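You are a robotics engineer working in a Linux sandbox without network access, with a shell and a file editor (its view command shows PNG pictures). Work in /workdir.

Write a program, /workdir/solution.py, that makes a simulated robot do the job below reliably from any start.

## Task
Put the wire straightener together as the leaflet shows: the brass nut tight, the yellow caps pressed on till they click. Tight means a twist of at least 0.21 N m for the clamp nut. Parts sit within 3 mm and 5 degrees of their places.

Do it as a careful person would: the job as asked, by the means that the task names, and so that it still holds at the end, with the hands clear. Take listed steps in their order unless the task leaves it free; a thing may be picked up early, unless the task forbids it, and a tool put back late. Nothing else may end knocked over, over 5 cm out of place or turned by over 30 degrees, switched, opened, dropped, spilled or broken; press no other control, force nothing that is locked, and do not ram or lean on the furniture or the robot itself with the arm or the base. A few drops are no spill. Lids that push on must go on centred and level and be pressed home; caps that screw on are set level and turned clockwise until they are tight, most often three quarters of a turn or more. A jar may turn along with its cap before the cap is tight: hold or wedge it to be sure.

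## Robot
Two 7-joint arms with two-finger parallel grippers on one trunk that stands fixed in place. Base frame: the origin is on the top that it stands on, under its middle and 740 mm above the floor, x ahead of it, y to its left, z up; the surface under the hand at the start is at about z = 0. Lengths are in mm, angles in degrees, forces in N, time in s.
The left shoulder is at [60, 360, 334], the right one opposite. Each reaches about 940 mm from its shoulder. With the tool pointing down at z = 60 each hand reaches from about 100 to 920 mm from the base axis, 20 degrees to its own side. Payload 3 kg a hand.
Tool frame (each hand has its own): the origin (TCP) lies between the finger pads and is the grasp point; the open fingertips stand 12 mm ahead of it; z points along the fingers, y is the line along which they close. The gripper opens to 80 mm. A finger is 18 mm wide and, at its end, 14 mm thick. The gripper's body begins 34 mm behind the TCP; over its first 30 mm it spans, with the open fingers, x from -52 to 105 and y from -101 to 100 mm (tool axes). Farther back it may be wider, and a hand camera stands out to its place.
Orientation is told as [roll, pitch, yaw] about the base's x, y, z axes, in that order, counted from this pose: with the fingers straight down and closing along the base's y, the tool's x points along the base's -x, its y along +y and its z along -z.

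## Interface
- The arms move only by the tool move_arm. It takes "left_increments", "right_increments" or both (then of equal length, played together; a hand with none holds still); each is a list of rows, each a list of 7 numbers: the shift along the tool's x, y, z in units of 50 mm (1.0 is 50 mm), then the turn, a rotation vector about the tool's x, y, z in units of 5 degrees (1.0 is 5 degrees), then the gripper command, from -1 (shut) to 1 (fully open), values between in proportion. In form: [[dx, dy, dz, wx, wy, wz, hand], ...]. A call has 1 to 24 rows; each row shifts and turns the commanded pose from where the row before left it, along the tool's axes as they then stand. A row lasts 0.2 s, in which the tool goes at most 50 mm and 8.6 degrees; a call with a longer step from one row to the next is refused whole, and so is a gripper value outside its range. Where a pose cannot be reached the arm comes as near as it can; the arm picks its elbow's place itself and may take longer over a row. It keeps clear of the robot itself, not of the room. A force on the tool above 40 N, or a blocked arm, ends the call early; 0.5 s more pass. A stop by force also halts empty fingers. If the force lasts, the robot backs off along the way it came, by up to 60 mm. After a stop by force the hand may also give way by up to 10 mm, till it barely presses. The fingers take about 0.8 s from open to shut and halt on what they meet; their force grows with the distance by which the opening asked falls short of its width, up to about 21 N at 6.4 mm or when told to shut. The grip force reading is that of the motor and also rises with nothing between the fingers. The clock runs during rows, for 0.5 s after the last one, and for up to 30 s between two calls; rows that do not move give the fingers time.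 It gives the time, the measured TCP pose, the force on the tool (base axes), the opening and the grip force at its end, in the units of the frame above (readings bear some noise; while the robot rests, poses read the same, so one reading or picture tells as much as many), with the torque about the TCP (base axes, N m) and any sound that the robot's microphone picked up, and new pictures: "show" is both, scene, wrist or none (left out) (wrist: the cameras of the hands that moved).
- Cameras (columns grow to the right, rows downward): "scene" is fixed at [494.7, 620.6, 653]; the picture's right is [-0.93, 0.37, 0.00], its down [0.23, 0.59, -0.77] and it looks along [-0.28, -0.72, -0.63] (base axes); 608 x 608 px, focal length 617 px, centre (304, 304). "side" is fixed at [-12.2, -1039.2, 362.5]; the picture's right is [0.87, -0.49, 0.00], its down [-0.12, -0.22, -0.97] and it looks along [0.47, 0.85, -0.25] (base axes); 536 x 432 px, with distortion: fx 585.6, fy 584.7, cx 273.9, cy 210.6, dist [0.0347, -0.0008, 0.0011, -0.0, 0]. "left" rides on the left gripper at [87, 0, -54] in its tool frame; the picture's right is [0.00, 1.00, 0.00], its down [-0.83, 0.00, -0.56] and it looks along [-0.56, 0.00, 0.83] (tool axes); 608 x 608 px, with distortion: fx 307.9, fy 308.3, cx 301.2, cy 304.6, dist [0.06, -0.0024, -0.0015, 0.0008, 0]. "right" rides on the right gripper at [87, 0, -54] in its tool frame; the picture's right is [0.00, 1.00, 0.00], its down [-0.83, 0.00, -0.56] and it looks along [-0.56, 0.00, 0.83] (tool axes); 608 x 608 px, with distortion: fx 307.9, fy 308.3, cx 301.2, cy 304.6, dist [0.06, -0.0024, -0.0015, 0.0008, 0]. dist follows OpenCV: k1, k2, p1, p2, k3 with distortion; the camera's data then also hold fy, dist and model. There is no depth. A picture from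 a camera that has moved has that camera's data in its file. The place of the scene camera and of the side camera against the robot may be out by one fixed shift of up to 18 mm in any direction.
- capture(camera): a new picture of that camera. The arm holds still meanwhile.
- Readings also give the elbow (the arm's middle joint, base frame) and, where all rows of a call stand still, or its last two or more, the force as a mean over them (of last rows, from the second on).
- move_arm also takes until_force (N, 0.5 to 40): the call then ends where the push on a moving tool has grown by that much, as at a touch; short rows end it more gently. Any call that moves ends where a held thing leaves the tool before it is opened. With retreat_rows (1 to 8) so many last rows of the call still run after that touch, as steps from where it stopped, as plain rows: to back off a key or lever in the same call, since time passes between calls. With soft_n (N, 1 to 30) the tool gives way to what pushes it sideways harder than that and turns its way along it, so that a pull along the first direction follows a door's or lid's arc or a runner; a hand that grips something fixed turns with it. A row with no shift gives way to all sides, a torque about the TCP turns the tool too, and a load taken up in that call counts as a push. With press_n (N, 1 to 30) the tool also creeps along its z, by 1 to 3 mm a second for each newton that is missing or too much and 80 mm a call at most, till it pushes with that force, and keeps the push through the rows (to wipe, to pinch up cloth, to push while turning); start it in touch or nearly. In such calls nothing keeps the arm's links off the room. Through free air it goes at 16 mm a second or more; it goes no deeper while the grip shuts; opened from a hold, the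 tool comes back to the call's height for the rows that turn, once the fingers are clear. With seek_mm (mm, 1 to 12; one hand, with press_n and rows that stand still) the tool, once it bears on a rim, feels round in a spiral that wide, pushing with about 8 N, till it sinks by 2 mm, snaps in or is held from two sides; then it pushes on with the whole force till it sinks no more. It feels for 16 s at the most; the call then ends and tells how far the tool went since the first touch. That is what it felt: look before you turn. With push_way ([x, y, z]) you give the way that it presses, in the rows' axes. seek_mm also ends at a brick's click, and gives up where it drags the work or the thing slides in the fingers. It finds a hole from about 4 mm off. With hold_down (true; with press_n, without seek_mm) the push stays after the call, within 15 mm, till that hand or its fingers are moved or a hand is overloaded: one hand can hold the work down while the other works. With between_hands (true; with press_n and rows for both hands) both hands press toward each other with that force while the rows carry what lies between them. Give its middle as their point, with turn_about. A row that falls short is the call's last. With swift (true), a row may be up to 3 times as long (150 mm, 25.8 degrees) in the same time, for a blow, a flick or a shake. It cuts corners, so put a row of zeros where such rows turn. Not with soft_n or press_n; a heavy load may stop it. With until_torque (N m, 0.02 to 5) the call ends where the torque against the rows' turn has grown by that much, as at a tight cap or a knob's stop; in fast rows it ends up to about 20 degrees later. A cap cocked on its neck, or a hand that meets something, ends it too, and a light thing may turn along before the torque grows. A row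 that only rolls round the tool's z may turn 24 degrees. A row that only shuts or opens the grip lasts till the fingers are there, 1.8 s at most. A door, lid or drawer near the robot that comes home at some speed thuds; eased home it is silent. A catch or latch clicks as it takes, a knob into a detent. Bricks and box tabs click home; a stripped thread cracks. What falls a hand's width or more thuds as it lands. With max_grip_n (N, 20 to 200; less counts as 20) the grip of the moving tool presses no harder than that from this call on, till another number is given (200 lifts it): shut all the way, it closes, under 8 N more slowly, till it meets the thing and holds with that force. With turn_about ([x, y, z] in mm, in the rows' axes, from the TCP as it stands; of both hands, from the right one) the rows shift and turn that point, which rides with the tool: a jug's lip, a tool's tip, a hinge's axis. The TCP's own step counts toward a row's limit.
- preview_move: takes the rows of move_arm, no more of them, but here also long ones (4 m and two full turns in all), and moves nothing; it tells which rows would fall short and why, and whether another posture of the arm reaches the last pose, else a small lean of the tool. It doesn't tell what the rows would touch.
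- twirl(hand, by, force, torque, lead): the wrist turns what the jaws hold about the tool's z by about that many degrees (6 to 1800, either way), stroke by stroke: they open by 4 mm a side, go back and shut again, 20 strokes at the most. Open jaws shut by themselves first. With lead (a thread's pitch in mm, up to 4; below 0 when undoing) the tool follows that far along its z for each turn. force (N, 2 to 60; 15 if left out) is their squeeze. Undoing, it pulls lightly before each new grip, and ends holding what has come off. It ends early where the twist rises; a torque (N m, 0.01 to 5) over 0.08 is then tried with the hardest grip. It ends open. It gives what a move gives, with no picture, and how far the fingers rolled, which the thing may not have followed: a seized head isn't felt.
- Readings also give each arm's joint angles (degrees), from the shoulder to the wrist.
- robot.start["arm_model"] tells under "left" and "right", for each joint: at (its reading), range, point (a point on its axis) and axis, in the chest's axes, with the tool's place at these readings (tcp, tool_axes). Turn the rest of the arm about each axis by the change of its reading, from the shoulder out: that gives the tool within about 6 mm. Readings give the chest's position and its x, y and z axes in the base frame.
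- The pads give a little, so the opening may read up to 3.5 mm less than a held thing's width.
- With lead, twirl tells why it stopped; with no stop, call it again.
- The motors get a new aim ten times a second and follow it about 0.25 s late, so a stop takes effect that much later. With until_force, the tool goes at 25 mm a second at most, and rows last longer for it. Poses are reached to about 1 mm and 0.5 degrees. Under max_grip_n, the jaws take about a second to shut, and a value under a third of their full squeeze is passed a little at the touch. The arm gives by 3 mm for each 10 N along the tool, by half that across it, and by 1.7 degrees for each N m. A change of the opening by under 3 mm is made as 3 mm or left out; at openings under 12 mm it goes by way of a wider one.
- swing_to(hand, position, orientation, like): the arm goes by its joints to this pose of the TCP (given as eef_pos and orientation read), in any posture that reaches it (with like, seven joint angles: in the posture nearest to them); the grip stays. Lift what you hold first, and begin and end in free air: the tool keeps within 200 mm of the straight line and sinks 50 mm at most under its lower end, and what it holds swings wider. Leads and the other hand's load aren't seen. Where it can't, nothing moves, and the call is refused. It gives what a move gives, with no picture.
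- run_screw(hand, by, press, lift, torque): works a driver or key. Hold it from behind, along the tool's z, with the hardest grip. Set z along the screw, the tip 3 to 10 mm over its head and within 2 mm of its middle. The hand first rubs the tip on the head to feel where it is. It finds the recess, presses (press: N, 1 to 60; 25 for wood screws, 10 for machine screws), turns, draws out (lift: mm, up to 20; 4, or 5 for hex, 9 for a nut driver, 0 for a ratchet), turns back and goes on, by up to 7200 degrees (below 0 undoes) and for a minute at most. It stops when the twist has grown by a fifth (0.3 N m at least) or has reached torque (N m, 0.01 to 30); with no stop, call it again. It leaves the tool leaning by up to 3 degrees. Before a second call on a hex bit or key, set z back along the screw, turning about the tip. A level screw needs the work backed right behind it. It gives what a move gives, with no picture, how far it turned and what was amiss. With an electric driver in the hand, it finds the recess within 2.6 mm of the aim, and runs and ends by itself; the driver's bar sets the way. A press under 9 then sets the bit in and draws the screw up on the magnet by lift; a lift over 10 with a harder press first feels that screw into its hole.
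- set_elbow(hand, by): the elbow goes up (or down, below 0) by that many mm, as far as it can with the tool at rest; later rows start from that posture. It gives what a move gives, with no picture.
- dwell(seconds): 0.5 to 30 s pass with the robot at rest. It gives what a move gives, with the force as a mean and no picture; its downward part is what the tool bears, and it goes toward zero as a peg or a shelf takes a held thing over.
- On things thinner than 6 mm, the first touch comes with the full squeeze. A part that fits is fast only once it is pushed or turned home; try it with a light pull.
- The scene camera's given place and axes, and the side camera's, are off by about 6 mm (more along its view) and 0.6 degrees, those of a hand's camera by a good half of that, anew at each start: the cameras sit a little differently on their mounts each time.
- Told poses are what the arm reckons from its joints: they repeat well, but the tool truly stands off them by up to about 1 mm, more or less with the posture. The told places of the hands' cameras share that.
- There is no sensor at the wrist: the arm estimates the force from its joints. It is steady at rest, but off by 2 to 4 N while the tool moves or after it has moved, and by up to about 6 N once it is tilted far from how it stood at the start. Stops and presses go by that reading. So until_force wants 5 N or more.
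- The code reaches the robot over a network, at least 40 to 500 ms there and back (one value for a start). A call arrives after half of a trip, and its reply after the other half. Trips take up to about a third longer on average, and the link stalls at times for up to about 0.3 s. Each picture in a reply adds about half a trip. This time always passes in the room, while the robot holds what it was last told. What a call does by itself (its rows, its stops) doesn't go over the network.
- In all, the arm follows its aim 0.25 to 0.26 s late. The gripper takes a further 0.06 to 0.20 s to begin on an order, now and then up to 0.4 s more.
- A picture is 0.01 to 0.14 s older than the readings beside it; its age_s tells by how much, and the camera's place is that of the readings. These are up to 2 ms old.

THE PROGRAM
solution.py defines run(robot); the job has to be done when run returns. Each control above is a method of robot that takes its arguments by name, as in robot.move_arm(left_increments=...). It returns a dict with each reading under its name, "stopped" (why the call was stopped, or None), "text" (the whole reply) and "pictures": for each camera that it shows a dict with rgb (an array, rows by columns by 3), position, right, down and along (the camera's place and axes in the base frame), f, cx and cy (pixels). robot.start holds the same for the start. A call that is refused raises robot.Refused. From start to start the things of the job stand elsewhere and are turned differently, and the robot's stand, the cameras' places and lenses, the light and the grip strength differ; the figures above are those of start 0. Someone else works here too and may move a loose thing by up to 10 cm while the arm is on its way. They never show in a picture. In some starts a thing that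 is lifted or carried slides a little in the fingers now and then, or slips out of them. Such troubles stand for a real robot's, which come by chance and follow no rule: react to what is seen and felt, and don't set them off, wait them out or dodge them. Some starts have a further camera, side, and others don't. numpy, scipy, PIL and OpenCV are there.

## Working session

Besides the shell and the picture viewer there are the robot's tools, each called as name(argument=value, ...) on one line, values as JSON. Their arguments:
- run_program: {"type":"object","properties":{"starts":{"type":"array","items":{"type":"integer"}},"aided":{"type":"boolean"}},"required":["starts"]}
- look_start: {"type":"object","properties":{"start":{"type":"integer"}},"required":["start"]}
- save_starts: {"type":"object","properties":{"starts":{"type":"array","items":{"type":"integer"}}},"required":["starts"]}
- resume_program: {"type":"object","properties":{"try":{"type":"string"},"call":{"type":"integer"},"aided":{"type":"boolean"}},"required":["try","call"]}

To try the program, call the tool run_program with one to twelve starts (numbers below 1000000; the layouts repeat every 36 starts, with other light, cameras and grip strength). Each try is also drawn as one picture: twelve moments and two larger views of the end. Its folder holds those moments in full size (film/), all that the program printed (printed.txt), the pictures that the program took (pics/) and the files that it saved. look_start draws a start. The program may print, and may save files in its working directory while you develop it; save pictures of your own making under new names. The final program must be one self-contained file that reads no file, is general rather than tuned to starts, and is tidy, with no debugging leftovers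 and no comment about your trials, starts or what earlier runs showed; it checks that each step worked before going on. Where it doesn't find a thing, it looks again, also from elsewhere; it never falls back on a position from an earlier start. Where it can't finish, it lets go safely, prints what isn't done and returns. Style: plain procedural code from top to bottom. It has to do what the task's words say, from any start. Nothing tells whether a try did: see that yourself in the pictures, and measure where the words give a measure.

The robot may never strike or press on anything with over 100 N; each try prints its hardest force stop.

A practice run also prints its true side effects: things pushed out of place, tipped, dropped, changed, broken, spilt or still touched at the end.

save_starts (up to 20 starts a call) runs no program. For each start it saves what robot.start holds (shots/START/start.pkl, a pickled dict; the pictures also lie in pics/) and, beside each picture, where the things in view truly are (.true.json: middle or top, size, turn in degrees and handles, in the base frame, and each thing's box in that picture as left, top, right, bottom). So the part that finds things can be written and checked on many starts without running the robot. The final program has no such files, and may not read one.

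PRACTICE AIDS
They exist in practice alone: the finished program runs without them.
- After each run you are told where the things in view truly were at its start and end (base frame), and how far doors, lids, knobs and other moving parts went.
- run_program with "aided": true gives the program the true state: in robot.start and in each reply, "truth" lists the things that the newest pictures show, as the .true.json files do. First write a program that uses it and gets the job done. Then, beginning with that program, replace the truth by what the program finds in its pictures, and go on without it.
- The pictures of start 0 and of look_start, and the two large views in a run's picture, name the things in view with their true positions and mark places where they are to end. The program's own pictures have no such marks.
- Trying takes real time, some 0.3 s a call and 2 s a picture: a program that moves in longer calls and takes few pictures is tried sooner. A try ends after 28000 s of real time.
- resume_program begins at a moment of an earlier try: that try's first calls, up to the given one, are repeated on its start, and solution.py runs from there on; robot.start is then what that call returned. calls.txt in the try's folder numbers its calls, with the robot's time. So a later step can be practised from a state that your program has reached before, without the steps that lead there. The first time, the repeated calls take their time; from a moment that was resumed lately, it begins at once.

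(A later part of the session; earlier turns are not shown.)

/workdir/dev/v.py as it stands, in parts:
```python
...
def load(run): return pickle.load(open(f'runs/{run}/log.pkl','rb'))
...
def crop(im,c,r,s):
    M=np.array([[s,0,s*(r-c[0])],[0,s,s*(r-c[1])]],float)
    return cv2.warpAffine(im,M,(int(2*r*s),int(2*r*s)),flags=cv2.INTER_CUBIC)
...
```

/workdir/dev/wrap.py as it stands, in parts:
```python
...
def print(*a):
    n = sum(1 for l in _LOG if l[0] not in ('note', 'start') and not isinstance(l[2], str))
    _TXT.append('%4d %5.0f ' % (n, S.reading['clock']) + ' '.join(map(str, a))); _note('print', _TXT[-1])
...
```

run_program(starts=[92,93,94,95,96,97,98,99,100,101,102,103])

```text
start 92: the program ran to its end; ended at 773 s after 494 calls; force stops 0; side effects: none; picture: runs/058_start92/film.png
truly, at the start (base frame, mm): roller slide middle [116.0, -169.0, 19.0], turned 177.0 degrees; grooved roller middle [212.0, 109.0, 8.0], turned -90.0 degrees; grooved roller middle [210.0, 245.0, 8.0], turned -65.0 degrees; grooved roller middle [344.0, 310.0, 8.0], turned 155.0 degrees; grooved roller middle [440.0, 368.0, 8.0], turned -90.0 degrees; grooved roller middle [439.0, 95.0, 8.0], turned 109.0 degrees; wire guide middle [359.0, 167.0, 17.0], turned -153.0 degrees; wire guide middle [477.0, 309.0, 17.0], turned 66.0 degrees; clamp nut middle [422.0, -334.0, 18.0], turned -31.0 degrees; stud cap middle [206.0, -86.0, 8.0], turned -148.0 degrees; stud cap middle [413.0, -392.0, 8.0], turned -81.0 degrees; stud cap middle [304.0, -441.0, 8.0], turned 24.0 degrees; stud cap middle [364.0, -253.0, 8.0], turned -139.0 degrees; stud cap middle [398.0, -124.0, 8.0], turned 128.0 degrees; leaflet middle [631.0, -67.0, 133.0], turned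 -91.0 degrees
truly, at the end (base frame, mm): roller slide middle [344.0, -50.0, 35.0], turned -90.0 degrees; grooved roller middle [327.0, -82.0, 36.0], turned 165.0 degrees; grooved roller middle [327.0, -18.0, 36.0], turned -170.0 degrees; grooved roller middle [291.0, 14.0, 36.0], turned -144.0 degrees; grooved roller middle [291.0, -50.0, 36.0], turned -105.0 degrees; grooved roller middle [291.0, -114.0, 36.0], turned 18.0 degrees; wire guide middle [309.0, 68.0, 33.0], turned -90.0 degrees; wire guide middle [309.0, -168.0, 33.0], turned 90.0 degrees; clamp nut middle [360.0, -50.0, 46.0], turned -60.0 degrees; stud cap middle [291.0, -50.0, 52.0], turned -178.0 degrees; stud cap middle [291.0, 14.0, 52.0], turned -21.0 degrees; stud cap middle [327.0, -83.0, 52.0], turned 83.0 degrees; stud cap middle [291.0, -114.0, 52.0], turned -140.0 degrees; stud cap middle [327.0, -19.0, 52.0], turned -156.0 degrees
The wire straightener is assembled.

start 93: the program ran to its end; ended at 884 s after 517 calls; force stops 1, the hardest at 40 N; side effects: none; picture: runs/058_start93/film.png
truly, at the start (base frame, mm): roller slide middle [452.0, -309.0, 19.0], turned -172.0 degrees; grooved roller middle [459.0, 323.0, 8.0], turned -86.0 degrees; grooved roller middle [255.0, 402.0, 8.0], turned 68.0 degrees; grooved roller middle [462.0, 242.0, 8.0], turned -180.0 degrees; grooved roller middle [422.0, 78.0, 8.0], turned 85.0 degrees; grooved roller middle [264.0, 580.0, 8.0], turned -13.0 degrees; wire guide middle [197.0, 187.0, 17.0], turned 49.0 degrees; wire guide middle [410.0, 546.0, 17.0], turned 47.0 degrees; clamp nut middle [481.0, 29.0, 18.0], turned 16.0 degrees; stud cap middle [294.0, -144.0, 8.0], turned 69.0 degrees; stud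 cap middle [377.0, -187.0, 8.0], turned -14.0 degrees; stud cap middle [478.0, 111.0, 8.0], turned 56.0 degrees; stud cap middle [427.0, 185.0, 8.0], turned -58.0 degrees; stud cap middle [215.0, 133.0, 8.0], turned -31.0 degrees; leaflet middle [630.0, 85.0, 133.0], turned -87.0 degrees
truly, at the end (base frame, mm): roller slide middle [344.0, 150.0, 35.0], turned -90.0 degrees; grooved roller middle [291.0, 150.0, 36.0], turned -101.0 degrees; grooved roller middle [327.0, 182.0, 36.0], turned 8.0 degrees; grooved roller middle [291.0, 86.0, 36.0], turned -150.0 degrees; grooved roller middle [291.0, 214.0, 36.0], turned -156.0 degrees; grooved roller middle [327.0, 118.0, 36.0], turned -58.0 degrees; wire guide middle [309.0, 268.0, 33.0], turned -90.0 degrees; wire guide middle [309.0, 32.0, 33.0], turned -90.0 degrees; clamp nut middle [360.0, 150.0, 46.0], turned 5.0 degrees; stud cap middle [327.0, 182.0, 52.0], turned 99.0 degrees; stud cap middle [327.0, 118.0, 52.0], turned 16.0 degrees; stud cap middle [291.0, 86.0, 52.0], turned 86.0 degrees; stud cap middle [291.0, 150.0, 52.0], turned -58.0 degrees; stud cap middle [291.0, 214.0, 52.0], turned -106.0 degrees
The wire straightener is assembled.

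start 94: the program ran to its end; ended at 1025 s after 630 calls; force stops 1, the hardest at 40 N; side effects: none; picture: runs/058_start94/film.png
truly, at the start (base frame, mm): roller slide middle [393.0, -278.0, 19.0], turned -172.0 degrees; grooved roller middle [207.0, 336.0, 8.0], turned -38.0 degrees; grooved roller middle [313.0, 232.0, 8.0], turned -1.0 degrees; grooved roller middle [393.0, 252.0, 8.0], turned 170.0 degrees; grooved roller middle [369.0, 82.0, 8.0], turned -173.0 degrees; grooved roller middle [250.0, 430.0, 8.0], turned 9.0 degrees; wire guide middle [424.0, 80.0, 17.0], turned 79.0 degrees; wire guide middle [59.0, 74.0, 17.0], turned -72.0 degrees; clamp nut middle [259.0, -209.0, 18.0], turned 130.0 degrees; stud cap middle [183.0, -249.0, 8.0], turned -128.0 degrees; stud cap middle [380.0, -44.0, 8.0], turned -131.0 degrees; stud cap middle [310.0, -363.0, 8.0], turned -60.0 degrees; stud cap middle [393.0, -208.0, 8.0], turned 32.0 degrees; stud cap middle [390.0, -353.0, 8.0], turned 153.0 degrees; leaflet middle [580.0, -36.0, 133.0], turned -93.0 degrees; leaflet middle [871.0, 0.0, 133.0], turned 90.0 degrees
truly, at the end (base frame, mm): roller slide middle [294.0, 0.0, 35.0], turned -90.0 degrees; grooved roller middle [277.0, -32.0, 36.0], turned -65.0 degrees; grooved roller middle [241.0, 0.0, 36.0], turned -46.0 degrees; grooved roller middle [241.0, -64.0, 36.0], turned 35.0 degrees; grooved roller middle [318.0, -27.0, 48.0], turned 161.0 degrees; grooved roller middle [241.0, 64.0, 36.0], turned -110.0 degrees; wire guide middle [424.0, 80.0, 17.0], turned 79.0 degrees; wire guide middle [59.0, 74.0, 17.0], turned -72.0 degrees; clamp nut middle [310.0, 0.0, 46.0], turned 118.0 degrees; stud cap middle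 [183.0, -249.0, 8.0], turned -128.0 degrees; stud cap middle [380.0, -44.0, 8.0], turned -131.0 degrees; stud cap middle [310.0, -363.0, 8.0], turned -60.0 degrees; stud cap middle [393.0, -208.0, 8.0], turned 32.0 degrees; stud cap middle [390.0, -353.0, 8.0], turned 153.0 degrees
A roller slipped out of the fingers.
Not done: the roller could not be fitted. Still to fit: roller, cap, cap, cap, cap, cap, guide, guide.

start 95: the program ran to its end; ended at 896 s after 503 calls; force stops 0; side effects: none; picture: runs/058_start95/film.png
truly, at the start (base frame, mm): roller slide middle [469.0, -452.0, 19.0], turned 150.0 degrees; grooved roller middle [123.0, 98.0, 8.0], turned -19.0 degrees; grooved roller middle [454.0, 372.0, 8.0], turned -10.0 degrees; grooved roller middle [607.0, 164.0, 8.0], turned -70.0 degrees; grooved roller middle [260.0, 168.0, 8.0], turned 81.0 degrees; grooved roller middle [239.0, 29.0, 8.0], turned -106.0 degrees; wire guide middle [523.0, 267.0, 17.0], turned -131.0 degrees; wire guide middle [452.0, 122.0, 17.0], turned -164.0 degrees; clamp nut middle [321.0, -296.0, 18.0], turned -171.0 degrees; stud cap middle [422.0, -295.0, 8.0], turned 179.0 degrees; stud cap middle [172.0, -165.0, 8.0], turned -51.0 degrees; stud cap middle [375.0, -327.0, 8.0], turned 170.0 degrees; stud cap middle [440.0, -228.0, 8.0], turned -22.0 degrees; stud cap middle [248.0, -47.0, 8.0], turned 37.0 degrees; leaflet middle [618.0, -98.0, 133.0], turned -92.0 degrees; leaflet middle [921.0, -50.0, 133.0], turned 90.0 degrees
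truly, at the end (base frame, mm): roller slide middle [344.0, -50.0, 35.0], turned -90.0 degrees; grooved roller middle [327.0, -82.0, 36.0], turned -110.0 degrees; grooved roller middle [291.0, -114.0, 36.0], turned -130.0 degrees; grooved roller middle [327.0, -18.0, 36.0], turned -54.0 degrees; grooved roller middle [291.0, 14.0, 36.0], turned 126.0 degrees; grooved roller middle [291.0, -50.0, 36.0], turned -121.0 degrees; wire guide middle [309.0, 68.0, 33.0], turned -90.0 degrees; wire guide middle [309.0, -168.0, 33.0], turned 90.0 degrees; clamp nut middle [360.0, -50.0, 46.0], turned 175.0 degrees; stud cap middle [291.0, 14.0, 52.0], turned 179.0 degrees; stud cap middle [291.0, -50.0, 52.0], turned -36.0 degrees; stud cap middle [327.0, -82.0, 52.0], turned 140.0 degrees; stud cap middle [291.0, -114.0, 52.0], turned -35.0 degrees; stud cap middle [327.0, -18.0, 52.0], turned -24.0 degrees
The wire straightener is assembled.

start 96: the program ran to its end; ended at 1225 s after 758 calls; force stops 1, the hardest at 40 N; side effects: none; picture: runs/058_start96/film.png
truly, at the start (base frame, mm): roller slide middle [475.0, -381.0, 19.0], turned -118.0 degrees; grooved roller middle [199.0, -33.0, 8.0], turned -11.0 degrees; grooved roller middle [554.0, 234.0, 8.0], turned -104.0 degrees; grooved roller middle [421.0, 155.0, 8.0], turned -157.0 degrees; grooved roller middle [401.0, 298.0, 8.0], turned 144.0 degrees; grooved roller middle [287.0, 207.0, 8.0], turned 131.0 degrees; wire guide middle [243.0, 345.0, 17.0], turned -148.0 degrees; wire guide middle [444.0, -122.0, 17.0], turned 43.0 degrees; clamp nut middle [263.0, -444.0, 18.0], turned 39.0 degrees; stud cap middle [355.0, -402.0, 8.0], turned 94.0 degrees; stud cap middle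 [391.0, -320.0, 8.0], turned 93.0 degrees; stud cap middle [215.0, -237.0, 8.0], turned 66.0 degrees; stud cap middle [474.0, -60.0, 8.0], turned 137.0 degrees; stud cap middle [368.0, -252.0, 8.0], turned 129.0 degrees; leaflet middle [630.0, -38.0, 133.0], turned -88.0 degrees
truly, at the end (base frame, mm): roller slide middle [344.0, -50.0, 35.0], turned -90.0 degrees; grooved roller middle [291.0, -50.0, 36.0], turned 5.0 degrees; grooved roller middle [291.0, 14.0, 36.0], turned -119.0 degrees; grooved roller middle [291.0, -114.0, 36.0], turned 113.0 degrees; grooved roller middle [327.0, -81.0, 36.0], turned 83.0 degrees; grooved roller middle [327.0, -18.0, 36.0], turned 57.0 degrees; wire guide middle [309.0, 68.0, 33.0], turned -89.0 degrees; wire guide middle [309.0, -168.0, 33.0], turned 90.0 degrees; clamp nut middle [360.0, -50.0, 46.0], turned 89.0 degrees; stud cap middle [327.0, -18.0, 52.0], turned -175.0 degrees; stud cap middle [291.0, -50.0, 52.0], turned 92.0 degrees; stud cap middle [327.0, -82.0, 52.0], turned 81.0 degrees; stud cap middle [291.0, 14.0, 52.0], turned 108.0 degrees; stud cap middle [291.0, -114.0, 52.0], turned 130.0 degrees
A slide slipped out of the fingers.
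A guide slipped out of the fingers.
A guide slipped out of the fingers.
The wire straightener is assembled.

start 97: the program ran to its end; ended at 1111 s after 656 calls; force stops 0; side effects: none; picture: runs/058_start97/film.png
truly, at the start (base frame, mm): roller slide middle [449.0, -298.0, 19.0], turned -73.0 degrees; grooved roller middle [223.0, -88.0, 8.0], turned 55.0 degrees; grooved roller middle [346.0, 163.0, 8.0], turned 179.0 degrees; grooved roller middle [141.0, -26.0, 8.0], turned -37.0 degrees; grooved roller middle [483.0, 39.0, 8.0], turned -54.0 degrees; grooved roller middle [258.0, 194.0, 8.0], turned 63.0 degrees; wire guide middle [217.0, 68.0, 17.0], turned 32.0 degrees; wire guide middle [294.0, 351.0, 17.0], turned -140.0 degrees; clamp nut middle [208.0, -222.0, 18.0], turned -7.0 degrees; stud cap middle [422.0, 28.0, 8.0], turned -43.0 degrees; stud cap middle [279.0, -271.0, 8.0], turned 132.0 degrees; stud cap middle [157.0, -200.0, 8.0], turned -128.0 degrees; stud cap middle [295.0, -211.0, 8.0], turned -118.0 degrees; stud cap middle [430.0, -48.0, 8.0], turned -56.0 degrees; leaflet middle [631.0, 16.0, 133.0], turned -89.0 degrees
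truly, at the end (base frame, mm): roller slide middle [344.0, -50.0, 35.0], turned -90.0 degrees; grooved roller middle [291.0, -50.0, 36.0], turned 54.0 degrees; grooved roller middle [327.0, -82.0, 36.0], turned 119.0 degrees; grooved roller middle [291.0, 14.0, 36.0], turned -112.0 degrees; grooved roller middle [291.0, -114.0, 36.0], turned -159.0 degrees; grooved roller middle [327.0, -18.0, 36.0], turned -12.0 degrees; wire guide middle [309.0, -168.0, 33.0], turned 90.0 degrees; wire guide middle [309.0, 68.0, 33.0], turned 90.0 degrees; clamp nut middle [360.0, -50.0, 46.0], turned 53.0 degrees; stud cap middle [291.0, 14.0, 52.0], turned -103.0 degrees; stud cap middle [291.0, -50.0, 52.0], turned 161.0 degrees; stud cap middle [327.0, -82.0, 52.0], turned -127.0 degrees; stud cap middle [327.0, -18.0, 52.0], turned -90.0 degrees; stud cap middle [291.0, -114.0, 52.0], turned -86.0 degrees
A guide slipped out of the fingers.
A guide slipped out of the fingers.
The wire straightener is assembled.

start 98: the program ran to its end; ended at 912 s after 475 calls; force stops 0; side effects: none; picture: runs/058_start98/film.png
truly, at the start (base frame, mm): roller slide middle [287.0, -527.0, 19.0], turned -14.0 degrees; grooved roller middle [200.0, 14.0, 8.0], turned -11.0 degrees; grooved roller middle [299.0, 208.0, 8.0], turned -10.0 degrees; grooved roller middle [244.0, 267.0, 8.0], turned 3.0 degrees; grooved roller middle [119.0, 186.0, 8.0], turned 98.0 degrees; grooved roller middle [370.0, 228.0, 8.0], turned -84.0 degrees; wire guide middle [376.0, 117.0, 17.0], turned -125.0 degrees; wire guide middle [103.0, -50.0, 17.0], turned -79.0 degrees; clamp nut middle [190.0, -161.0, 18.0], turned -100.0 degrees; stud cap middle [356.0, -218.0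, 8.0], turned 43.0 degrees; stud cap middle [463.0, 23.0, 8.0], turned 162.0 degrees; stud cap middle [294.0, -246.0, 8.0], turned 165.0 degrees; stud cap middle [444.0, -169.0, 8.0], turned -27.0 degrees; stud cap middle [334.0, -334.0, 8.0], turned -37.0 degrees; leaflet middle [643.0, -115.0, 133.0], turned -91.0 degrees; leaflet middle [921.0, -50.0, 133.0], turned 90.0 degrees
truly, at the end (base frame, mm): roller slide middle [344.0, -50.0, 35.0], turned -90.0 degrees; grooved roller middle [291.0, -114.0, 36.0], turned -71.0 degrees; grooved roller middle [291.0, 14.0, 36.0], turned 50.0 degrees; grooved roller middle [327.0, -18.0, 36.0], turned -101.0 degrees; grooved roller middle [327.0, -82.0, 36.0], turned 8.0 degrees; grooved roller middle [291.0, -50.0, 36.0], turned -129.0 degrees; wire guide middle [309.0, -168.0, 33.0], turned -90.0 degrees; wire guide middle [309.0, 68.0, 33.0], turned 90.0 degrees; clamp nut middle [360.0, -50.0, 46.0], turned -114.0 degrees; stud cap middle [327.0, -18.0, 52.0], turned 73.0 degrees; stud cap middle [327.0, -82.0, 52.0], turned 102.0 degrees; stud cap middle [291.0, -50.0, 52.0], turned 180.0 degrees; stud cap middle [291.0, -114.0, 52.0], turned -26.0 degrees; stud cap middle [291.0, 14.0, 52.0], turned -22.0 degrees
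The wire straightener is assembled.

start 99: the program ran to its end; ended at 798 s after 451 calls; force stops 0; side effects: none; picture: runs/058_start99/film.png
truly, at the start (base frame, mm): roller slide middle [357.0, -263.0, 19.0], turned -153.0 degrees; grooved roller middle [294.0, 441.0, 8.0], turned -70.0 degrees; grooved roller middle [532.0, 204.0, 8.0], turned 49.0 degrees; grooved roller middle [316.0, 247.0, 8.0], turned 18.0 degrees; grooved roller middle [457.0, 20.0, 8.0], turned 165.0 degrees; grooved roller middle [329.0, 318.0, 8.0], turned -123.0 degrees; wire guide middle [343.0, 141.0, 17.0], turned -131.0 degrees; wire guide middle [154.0, 51.0, 17.0], turned 3.0 degrees; clamp nut middle [452.0, -171.0, 18.0], turned -57.0 degrees; stud cap middle [244.0, -259.0, 8.0], turned 157.0 degrees; stud cap middle [182.0, -101.0, 8.0], turned -66.0 degrees; stud cap middle [439.0, -78.0, 8.0], turned 61.0 degrees; stud cap middle [142.0, -186.0, 8.0], turned 120.0 degrees; stud cap middle [235.0, -351.0, 8.0], turned 86.0 degrees; leaflet middle [630.0, -72.0, 133.0], turned -91.0 degrees
truly, at the end (base frame, mm): roller slide middle [344.0, -50.0, 35.0], turned -91.0 degrees; grooved roller middle [327.0, -18.0, 36.0], turned -85.0 degrees; grooved roller middle [291.0, -114.0, 36.0], turned -56.0 degrees; grooved roller middle [291.0, 14.0, 36.0], turned 78.0 degrees; grooved roller middle [291.0, -50.0, 36.0], turned -180.0 degrees; grooved roller middle [327.0, -82.0, 36.0], turned 162.0 degrees; wire guide middle [309.0, -168.0, 33.0], turned -90.0 degrees; wire guide middle [309.0, 68.0, 33.0], turned -90.0 degrees; clamp nut middle [360.0, -50.0, 46.0], turned -86.0 degrees; stud cap middle [291.0, -50.0, 52.0], turned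 -159.0 degrees; stud cap middle [291.0, 14.0, 52.0], turned -81.0 degrees; stud cap middle [291.0, -114.0, 52.0], turned 61.0 degrees; stud cap middle [327.0, -82.0, 52.0], turned 104.0 degrees; stud cap middle [327.0, -18.0, 52.0], turned 177.0 degrees
The wire straightener is assembled.

start 100: the program ran to its end; ended at 864 s after 504 calls; force stops 0; side effects: none; picture: runs/058_start100/film.png
truly, at the start (base frame, mm): roller slide middle [439.0, -42.0, 19.0], turned 58.0 degrees; grooved roller middle [174.0, -11.0, 8.0], turned 41.0 degrees; grooved roller middle [360.0, 255.0, 8.0], turned -69.0 degrees; grooved roller middle [260.0, 362.0, 8.0], turned 131.0 degrees; grooved roller middle [171.0, 94.0, 8.0], turned 177.0 degrees; grooved roller middle [218.0, 177.0, 8.0], turned -110.0 degrees; wire guide middle [433.0, 70.0, 17.0], turned -112.0 degrees; wire guide middle [508.0, 243.0, 17.0], turned -162.0 degrees; clamp nut middle [199.0, -365.0, 18.0], turned 75.0 degrees; stud cap middle [580.0, -437.0, 8.0], turned 146.0 degrees; stud cap middle [201.0, -91.0, 8.0], turned -43.0 degrees; stud cap middle [253.0, -483.0, 8.0], turned 129.0 degrees; stud cap middle [307.0, -276.0, 8.0], turned 27.0 degrees; stud cap middle [379.0, -259.0, 8.0], turned 146.0 degrees; leaflet middle [623.0, -63.0, 133.0], turned -93.0 degrees; leaflet middle [921.0, -50.0, 133.0], turned 90.0 degrees
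truly, at the end (base frame, mm): roller slide middle [344.0, -50.0, 35.0], turned -90.0 degrees; grooved roller middle [291.0, -114.0, 36.0], turned -20.0 degrees; grooved roller middle [291.0, 14.0, 36.0], turned -9.0 degrees; grooved roller middle [327.0, -18.0, 36.0], turned 84.0 degrees; grooved roller middle [327.0, -82.0, 36.0], turned 101.0 degrees; grooved roller middle [291.0, -50.0, 36.0], turned -172.0 degrees; wire guide middle [309.0, 68.0, 33.0], turned -91.0 degrees; wire guide middle [309.0, -168.0, 33.0], turned 90.0 degrees; clamp nut middle [360.0, -50.0, 46.0], turned 5.0 degrees; stud cap middle [327.0, -82.0, 52.0], turned -154.0 degrees; stud cap middle [291.0, 14.0, 52.0], turned -72.0 degrees; stud cap middle [327.0, -18.0, 52.0], turned -127.0 degrees; stud cap middle [291.0, -50.0, 52.0], turned 42.0 degrees; stud cap middle [291.0, -114.0, 52.0], turned 147.0 degrees
The wire straightener is assembled.

start 101: the program ran to its end; ended at 913 s after 552 calls; force stops 0; side effects: none; picture: runs/058_start101/film.png
truly, at the start (base frame, mm): roller slide middle [270.0, -24.0, 19.0], turned 153.0 degrees; grooved roller middle [212.0, 489.0, 8.0], turned 9.0 degrees; grooved roller middle [311.0, 471.0, 8.0], turned 122.0 degrees; grooved roller middle [91.0, 569.0, 8.0], turned 104.0 degrees; grooved roller middle [406.0, 318.0, 8.0], turned 15.0 degrees; grooved roller middle [198.0, 367.0, 8.0], turned -177.0 degrees; wire guide middle [307.0, 535.0, 17.0], turned -129.0 degrees; wire guide middle [260.0, 430.0, 17.0], turned -2.0 degrees; clamp nut middle [103.0, 67.0, 18.0], turned -170.0 degrees; stud cap middle [445.0, -33.0, 8.0], turned 150.0 degrees; stud cap middle [393.0, 167.0, 8.0], turned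 -172.0 degrees; stud cap middle [167.0, 72.0, 8.0], turned 20.0 degrees; stud cap middle [380.0, -145.0, 8.0], turned 176.0 degrees; stud cap middle [404.0, -195.0, 8.0], turned 127.0 degrees; leaflet middle [582.0, 211.0, 133.0], turned -88.0 degrees; leaflet middle [871.0, 200.0, 133.0], turned 90.0 degrees
truly, at the end (base frame, mm): roller slide middle [294.0, 200.0, 35.0], turned -90.0 degrees; grooved roller middle [277.0, 168.0, 36.0], turned -81.0 degrees; grooved roller middle [241.0, 200.0, 36.0], turned 47.0 degrees; grooved roller middle [241.0, 264.0, 36.0], turned 32.0 degrees; grooved roller middle [241.0, 136.0, 36.0], turned 30.0 degrees; grooved roller middle [277.0, 232.0, 36.0], turned -116.0 degrees; wire guide middle [259.0, 82.0, 33.0], turned 90.0 degrees; wire guide middle [259.0, 318.0, 33.0], turned 90.0 degrees; clamp nut middle [310.0, 200.0, 46.0], turned -19.0 degrees; stud cap middle [241.0, 136.0, 52.0], turned 180.0 degrees; stud cap middle [241.0, 200.0, 52.0], turned -128.0 degrees; stud cap middle [277.0, 232.0, 52.0], turned 63.0 degrees; stud cap middle [241.0, 264.0, 52.0], turned -154.0 degrees; stud cap middle [277.0, 168.0, 52.0], turned 174.0 degrees
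The wire straightener is assembled.

start 102: the program ran to its end; ended at 951 s after 482 calls; force stops 0; side effects: none; picture: runs/058_start102/film.png
truly, at the start (base frame, mm): roller slide middle [136.0, -184.0, 19.0], turned -128.0 degrees; grooved roller middle [252.0, 200.0, 8.0], turned 45.0 degrees; grooved roller middle [158.0, 162.0, 8.0], turned 163.0 degrees; grooved roller middle [408.0, 109.0, 8.0], turned 105.0 degrees; grooved roller middle [350.0, 220.0, 8.0], turned 135.0 degrees; grooved roller middle [311.0, 304.0, 8.0], turned 164.0 degrees; wire guide middle [366.0, -331.0, 17.0], turned 54.0 degrees; wire guide middle [186.0, -90.0, 17.0], turned 124.0 degrees; clamp nut middle [437.0, -178.0, 18.0], turned 4.0 degrees; stud cap middle [439.0, -75.0, 8.0], turned -58.0 degrees; stud cap middle [312.0, -394.0, 8.0], turned 56.0 degrees; stud cap middle [279.0, -263.0, 8.0], turned -150.0 degrees; stud cap middle [253.0, -347.0, 8.0], turned -12.0 degrees; stud cap middle [374.0, -112.0, 8.0], turned 172.0 degrees; leaflet middle [594.0, -57.0, 133.0], turned -90.0 degrees; leaflet middle [871.0, -100.0, 133.0], turned 90.0 degrees
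truly, at the end (base frame, mm): roller slide middle [294.0, -101.0, 35.0], turned -90.0 degrees; grooved roller middle [241.0, -36.0, 36.0], turned 90.0 degrees; grooved roller middle [277.0, -133.0, 36.0], turned 87.0 degrees; grooved roller middle [241.0, -164.0, 36.0], turned 15.0 degrees; grooved roller middle [241.0, -100.0, 36.0], turned 151.0 degrees; grooved roller middle [277.0, -69.0, 36.0], turned 85.0 degrees; wire guide middle [259.0, -218.0, 33.0], turned 90.0 degrees; wire guide middle [259.0, 18.0, 33.0], turned 90.0 degrees; clamp nut middle [310.0, -100.0, 46.0], turned -53.0 degrees; stud cap middle [241.0, -100.0, 52.0], turned -103.0 degrees; stud cap middle [241.0, -164.0, 52.0], turned 55.0 degrees; stud cap middle [277.0, -69.0, 52.0], turned -119.0 degrees; stud cap middle [277.0, -133.0, 52.0], turned 48.0 degrees; stud cap middle [241.0, -36.0, 52.0], turned 142.0 degrees
The wire straightener is assembled.

start 103: the program ran to its end; ended at 909 s after 513 calls; force stops 0; side effects: none; picture: runs/058_start103/film.png
truly, at the start (base frame, mm): roller slide middle [191.0, -82.0, 19.0], turned -41.0 degrees; grooved roller middle [573.0, 376.0, 8.0], turned 155.0 degrees; grooved roller middle [372.0, 273.0, 8.0], turned -35.0 degrees; grooved roller middle [466.0, 151.0, 8.0], turned -112.0 degrees; grooved roller middle [186.0, 90.0, 8.0], turned 83.0 degrees; grooved roller middle [314.0, 413.0, 8.0], turned 16.0 degrees; wire guide middle [124.0, 128.0, 17.0], turned -156.0 degrees; wire guide middle [370.0, 347.0, 17.0], turned -136.0 degrees; clamp nut middle [452.0, -340.0, 18.0], turned 169.0 degrees; stud cap middle [448.0, 82.0, 8.0], turned -164.0 degrees; stud cap middle [447.0, -267.0, 8.0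], turned 13.0 degrees; stud cap middle [383.0, -220.0, 8.0], turned -118.0 degrees; stud cap middle [472.0, -12.0, 8.0], turned 163.0 degrees; stud cap middle [182.0, -256.0, 8.0], turned -60.0 degrees; leaflet middle [645.0, -11.0, 133.0], turned -90.0 degrees
truly, at the end (base frame, mm): roller slide middle [344.0, 50.0, 35.0], turned -90.0 degrees; grooved roller middle [327.0, 18.0, 36.0], turned 155.0 degrees; grooved roller middle [291.0, -14.0, 36.0], turned -36.0 degrees; grooved roller middle [291.0, 50.0, 36.0], turned -142.0 degrees; grooved roller middle [291.0, 114.0, 36.0], turned 174.0 degrees; grooved roller middle [327.0, 82.0, 36.0], turned 6.0 degrees; wire guide middle [309.0, 168.0, 33.0], turned 90.0 degrees; wire guide middle [309.0, -68.0, 33.0], turned -90.0 degrees; clamp nut middle [360.0, 50.0, 46.0], turned -127.0 degrees; stud cap middle [327.0, 18.0, 52.0], turned -164.0 degrees; stud cap middle [291.0, 50.0, 52.0], turned 13.0 degrees; stud cap middle [291.0, -14.0, 52.0], turned -120.0 degrees; stud cap middle [291.0, 114.0, 52.0], turned 165.0 degrees; stud cap middle [327.0, 82.0, 52.0], turned 31.0 degrees
A cap slipped out of the fingers.
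The wire straightener is assembled.
```

View /workdir/runs/058_start94/film.png

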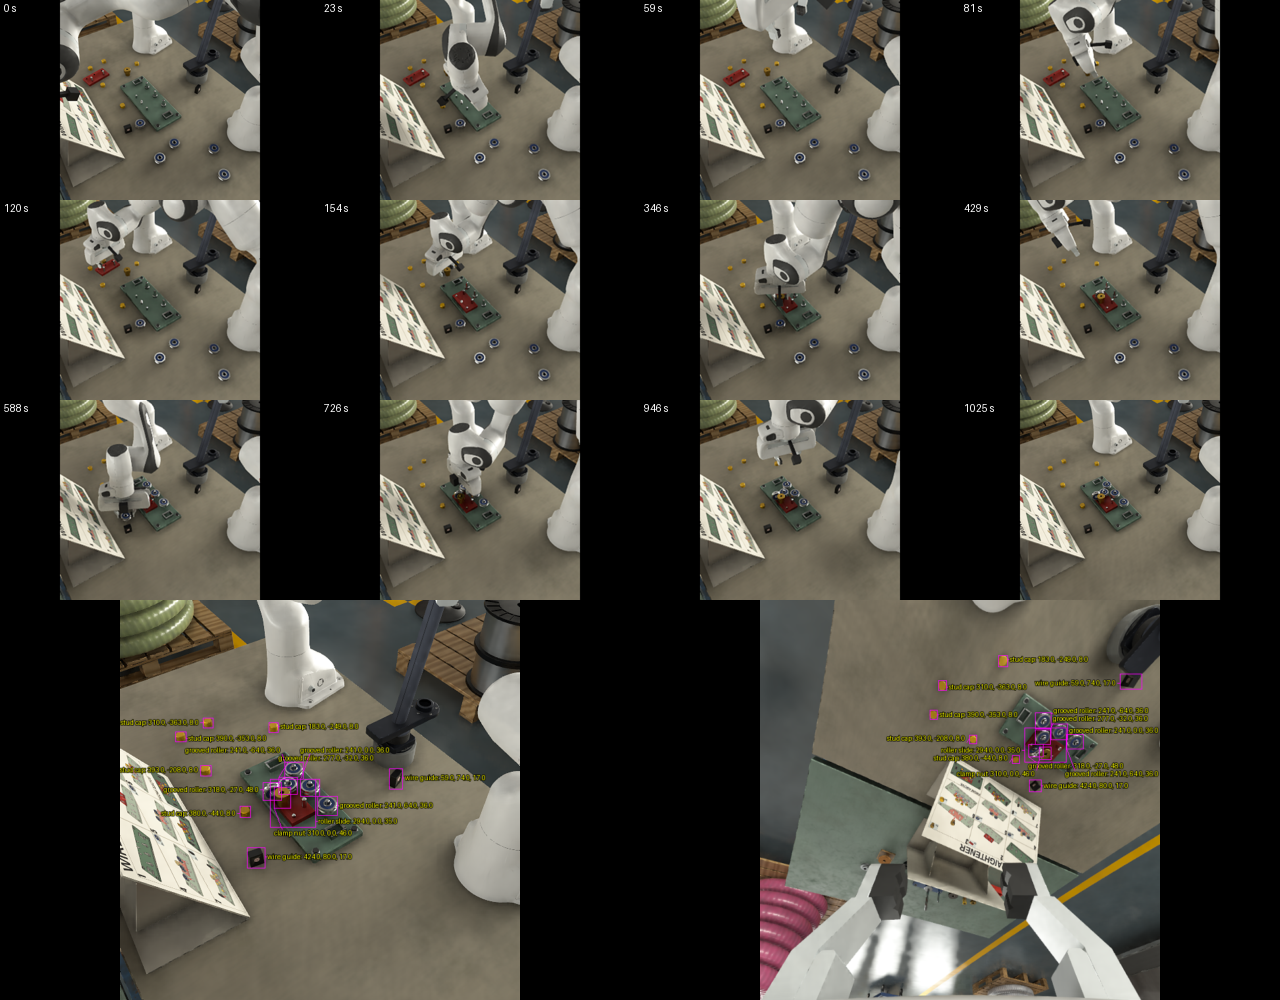

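```bash
cd /workdir
python3 - <<'EOF'
import glob,json,re
d='runs/058_start94'
calls=[l.split() for l in open(d+'/calls.txt')]
caps=[c for c in calls if c[-1]=='capture']
fs=sorted(glob.glob(d+'/pics/*.json'))
fs=[f for f in fs if not f.split('/')[-1].startswith('000')]
print(len(caps),len(fs))
for c,f in list(zip(caps,fs))[45:]:
    j=json.load(open(f)); print(c[0],c[1],f.split('/')[-1][:-5],[round(v) for v in j['position']],[round(v,2) for v in j['along']])
EOF
```

```text
128 128
226 441.7 260_left [309, 229, 94] [0.54, 0.14, -0.83]
233 452.3 268_left [284, 12, 145] [-0.28, -0.49, -0.83]
235 454.2 270_left [285, 12, 123] [-0.28, -0.49, -0.83]
241 462.6 276_left [284, 12, 141] [-0.28, -0.49, -0.83]
249 476.7 285_right [268, 158, 145] [0.29, 0.49, -0.82]
251 480.1 287_right [270, 158, 96] [0.27, 0.49, -0.83]
257 488.6 293_right [158, -22, 145] [0.54, 0.15, -0.83]
259 490.4 295_right [157, -22, 124] [0.55, 0.15, -0.82]
266 499.8 302_right [159, -22, 143] [0.54, 0.15, -0.83]
278 518.0 315_left [207, 355, 144] [0.28, 0.49, -0.83]
280 521.4 317_left [207, 354, 95] [0.28, 0.48, -0.83]
293 541.7 331_left [196, 139, 144] [0.29, -0.48, -0.83]
295 543.5 333_left [197, 139, 125] [0.28, -0.49, -0.83]
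301 552.0 339_left [197, 139, 141] [0.29, -0.48, -0.83]
311 569.8 350_right [325, 304, 124] [-0.72, 0.19, -0.67]
313 573.0 352_right [313, 308, 73] [-0.72, 0.2, -0.66]
321 584.5 360_right [339, -86, 124] [0.37, 0.65, -0.67]
326 593.2 366_right [339, -84, 120] [0.37, 0.65, -0.66]
329 596.5 369_right [392, -102, 303] [-0.03, 0.56, -0.83]
334 602.8 374_right [286, -5, 303] [0.56, 0.03, -0.83]
342 614.0 382_right [489, 5, 303] [-0.56, -0.03, -0.82]
346 619.8 387_right [608, 135, 287] [-0.8, -0.29, -0.52]
350 625.5 391_right [501, 18, 298] [-0.34, 0.22, -0.91]
355 631.8 396_right [395, 114, 298] [0.25, -0.32, -0.91]
360 638.3 401_right [406, -79, 203] [-0.03, 0.56, -0.83]
365 644.6 406_right [298, 16, 203] [0.56, 0.03, -0.83]
372 655.1 414_left [477, 653, 203] [0.54, -0.17, -0.83]
377 661.4 419_left [542, 525, 202] [0.17, 0.54, -0.83]
385 672.4 427_left [605, 718, 203] [-0.17, -0.53, -0.83]
388 676.4 430_left [687, 760, 139] [-0.49, -0.7, -0.52]
392 682.1 434_left [575, 704, 210] [0.12, -0.39, -0.91]
397 688.5 440_left [642, 576, 211] [-0.24, 0.33, -0.91]
406 702.5 449_left [475, 65, 144] [-0.49, -0.28, -0.82]
408 706.0 451_left [474, 65, 96] [-0.48, -0.28, -0.83]
418 721.3 461_left [191, -32, 145] [0.56, 0.0, -0.83]
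420 723.2 463_left [189, -34, 130] [0.57, 0.01, -0.82]
426 733.6 470_left [191, -32, 146] [0.56, 0.0, -0.83]
428 735.9 472_left [230, -32, 161] [0.09, 0.0, -1.0]
434 748.8 478_left [191, -32, 145] [0.56, -0.0, -0.83]
436 750.8 480_left [229, -32, 161] [0.1, 0.01, -1.0]
445 774.7 490_left [397, 22, 180] [0.08, -0.04, -1.0]
450 784.0 495_left [395, 23, 178] [0.08, -0.04, -1.0]
453 787.8 498_left [436, 99, 303] [0.01, -0.56, -0.83]
458 794.2 503_left [337, -4, 302] [0.56, 0.01, -0.83]
466 805.3 511_left [540, 0, 302] [-0.57, -0.01, -0.82]
469 809.0 515_left [608, -65, 341] [-0.71, 0.13, -0.69]
473 814.6 519_left [508, 31, 378] [-0.15, -0.4, -0.9]
478 821.0 524_left [454, -116, 297] [0.23, 0.34, -0.91]
483 827.4 529_left [400, 121, 202] [0.0, -0.56, -0.83]
488 833.8 534_left [299, 20, 202] [0.56, 0.0, -0.83]
492 839.7 538_left [339, -41, 145] [0.39, 0.4, -0.83]
494 843.0 540_left [340, -42, 95] [0.4, 0.4, -0.83]
499 850.5 545_left [190, -32, 145] [0.56, 0.01, -0.83]
501 852.5 548_left [190, -33, 124] [0.57, 0.0, -0.82]
507 861.0 554_left [190, -32, 141] [0.56, 0.01, -0.83]
511 865.9 558_left [388, 130, 442] [0.0, -0.0, -1.0]
514 869.9 561_left [388, 450, 442] [0.01, 0.0, -1.0]
516 872.0 563_left [423, 380, 416] [0.41, 0.0, -0.91]
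519 875.7 566_left [298, 40, 426] [-0.1, -0.0, -1.0]
522 879.1 569_left [464, 80, 484] [0.16, -0.0, -0.99]
525 883.6 572_left [336, 524, 414] [0.12, 0.1, -0.99]
528 887.4 575_left [400, 305, 335] [0.0, -0.16, -0.99]
534 895.4 581_left [400, 194, 334] [-0.01, 0.16, -0.99]
541 904.9 589_right [388, -130, 442] [0.0, 0.0, -1.0]
544 909.1 592_right [388, -449, 442] [0.0, 0.0, -1.0]
546 911.8 594_right [424, -380, 417] [0.41, 0.0, -0.91]
549 915.4 597_right [298, -40, 427] [-0.11, -0.0, -0.99]
551 917.8 599_right [464, -80, 484] [0.16, 0.0, -0.99]
555 923.5 603_right [337, -524, 415] [0.12, -0.1, -0.99]
558 927.4 606_right [400, -305, 334] [-0.0, 0.16, -0.99]
564 935.3 612_right [400, -194, 335] [-0.0, -0.16, -0.99]
572 945.9 620_left [298, 98, 302] [-0.14, -0.54, -0.83]
577 952.7 626_left [174, 25, 302] [0.54, -0.14, -0.83]
585 963.8 634_left [370, -25, 302] [-0.55, 0.14, -0.83]
588 967.5 637_left [443, -147, 226] [-0.73, 0.45, -0.52]
592 972.9 641_left [379, -40, 298] [-0.38, -0.14, -0.92]
597 979.2 646_left [256, -114, 298] [0.31, 0.26, -0.91]
602 986.5 651_left [326, 69, 202] [-0.12, -0.55, -0.83]
607 992.6 656_left [205, -8, 203] [0.55, -0.13, -0.83]
615 1003.7 665_left [403, -53, 202] [-0.55, 0.13, -0.82]
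618 1007.2 668_left [451, -131, 139] [-0.74, 0.43, -0.52]
622 1012.3 672_left [386, -25, 212] [-0.37, -0.15, -0.91]
627 1018.5 677_left [264, -102, 211] [0.3, 0.27, -0.92]
```

```bash
cd /workdir && python3 - <<'EOF'
from PIL import Image,ImageDraw
d='runs/058_start94/pics/'
names=['451_left','461_left','463_left','470_left','472_left','478_left','480_left','490_left','495_left','554_left','665_left','677_left']
W=400
im=Image.new('RGB',(W*4,W*3))
for i,n in enumerate(names):
    a=Image.open(d+n+'.png').convert('RGB').crop((104,130,504,530)).resize((W,W))
    ImageDraw.Draw(a).text((4,4),n,fill=(255,255,0))
    im.paste(a,((i%4)*W,(i//4)*W))
im.save('/tmp/m94.png')
EOF
sed -n 405,455p runs/058_start94/calls.txt | tr '\n' ';'
```

```text
405 702.3 s swing_to;406 702.5 s capture;407 705.8 s move_arm;408 706.0 s capture;409 708.3 s move_arm;410 710.3 s move_arm;411 711.8 s move_arm;412 713.4 s swing_to;413 714.9 s swing_to;414 716.5 s swing_to;415 718.0 s swing_to;416 719.5 s swing_to;417 721.1 s swing_to;418 721.3 s capture;419 723.0 s move_arm;420 723.2 s capture;421 724.3 s move_arm;422 725.6 s move_arm;423 727.5 s move_arm;424 732.1 s move_arm;425 733.4 s move_arm;426 733.6 s capture;427 735.7 s move_arm;428 735.9 s capture;429 737.0 s move_arm;430 739.0 s move_arm;431 740.9 s move_arm;432 746.9 s move_arm;433 748.6 s move_arm;434 748.8 s capture;435 750.6 s move_arm;436 750.8 s capture;437 751.9 s move_arm;438 754.0 s move_arm;439 755.9 s move_arm;440 767.6 s move_arm;441 769.5 s move_arm;442 771.0 s move_arm;443 773.0 s swing_to;444 774.5 s swing_to;445 774.7 s capture;446 778.9 s move_arm;447 780.9 s move_arm;448 782.2 s move_arm;449 783.9 s move_arm;450 784.0 s capture;451 785.9 s swing_to;452 787.6 s swing_to;453 787.8 s capture;454 789.8 s swing_to;455 791.2 s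 swing_to;
```

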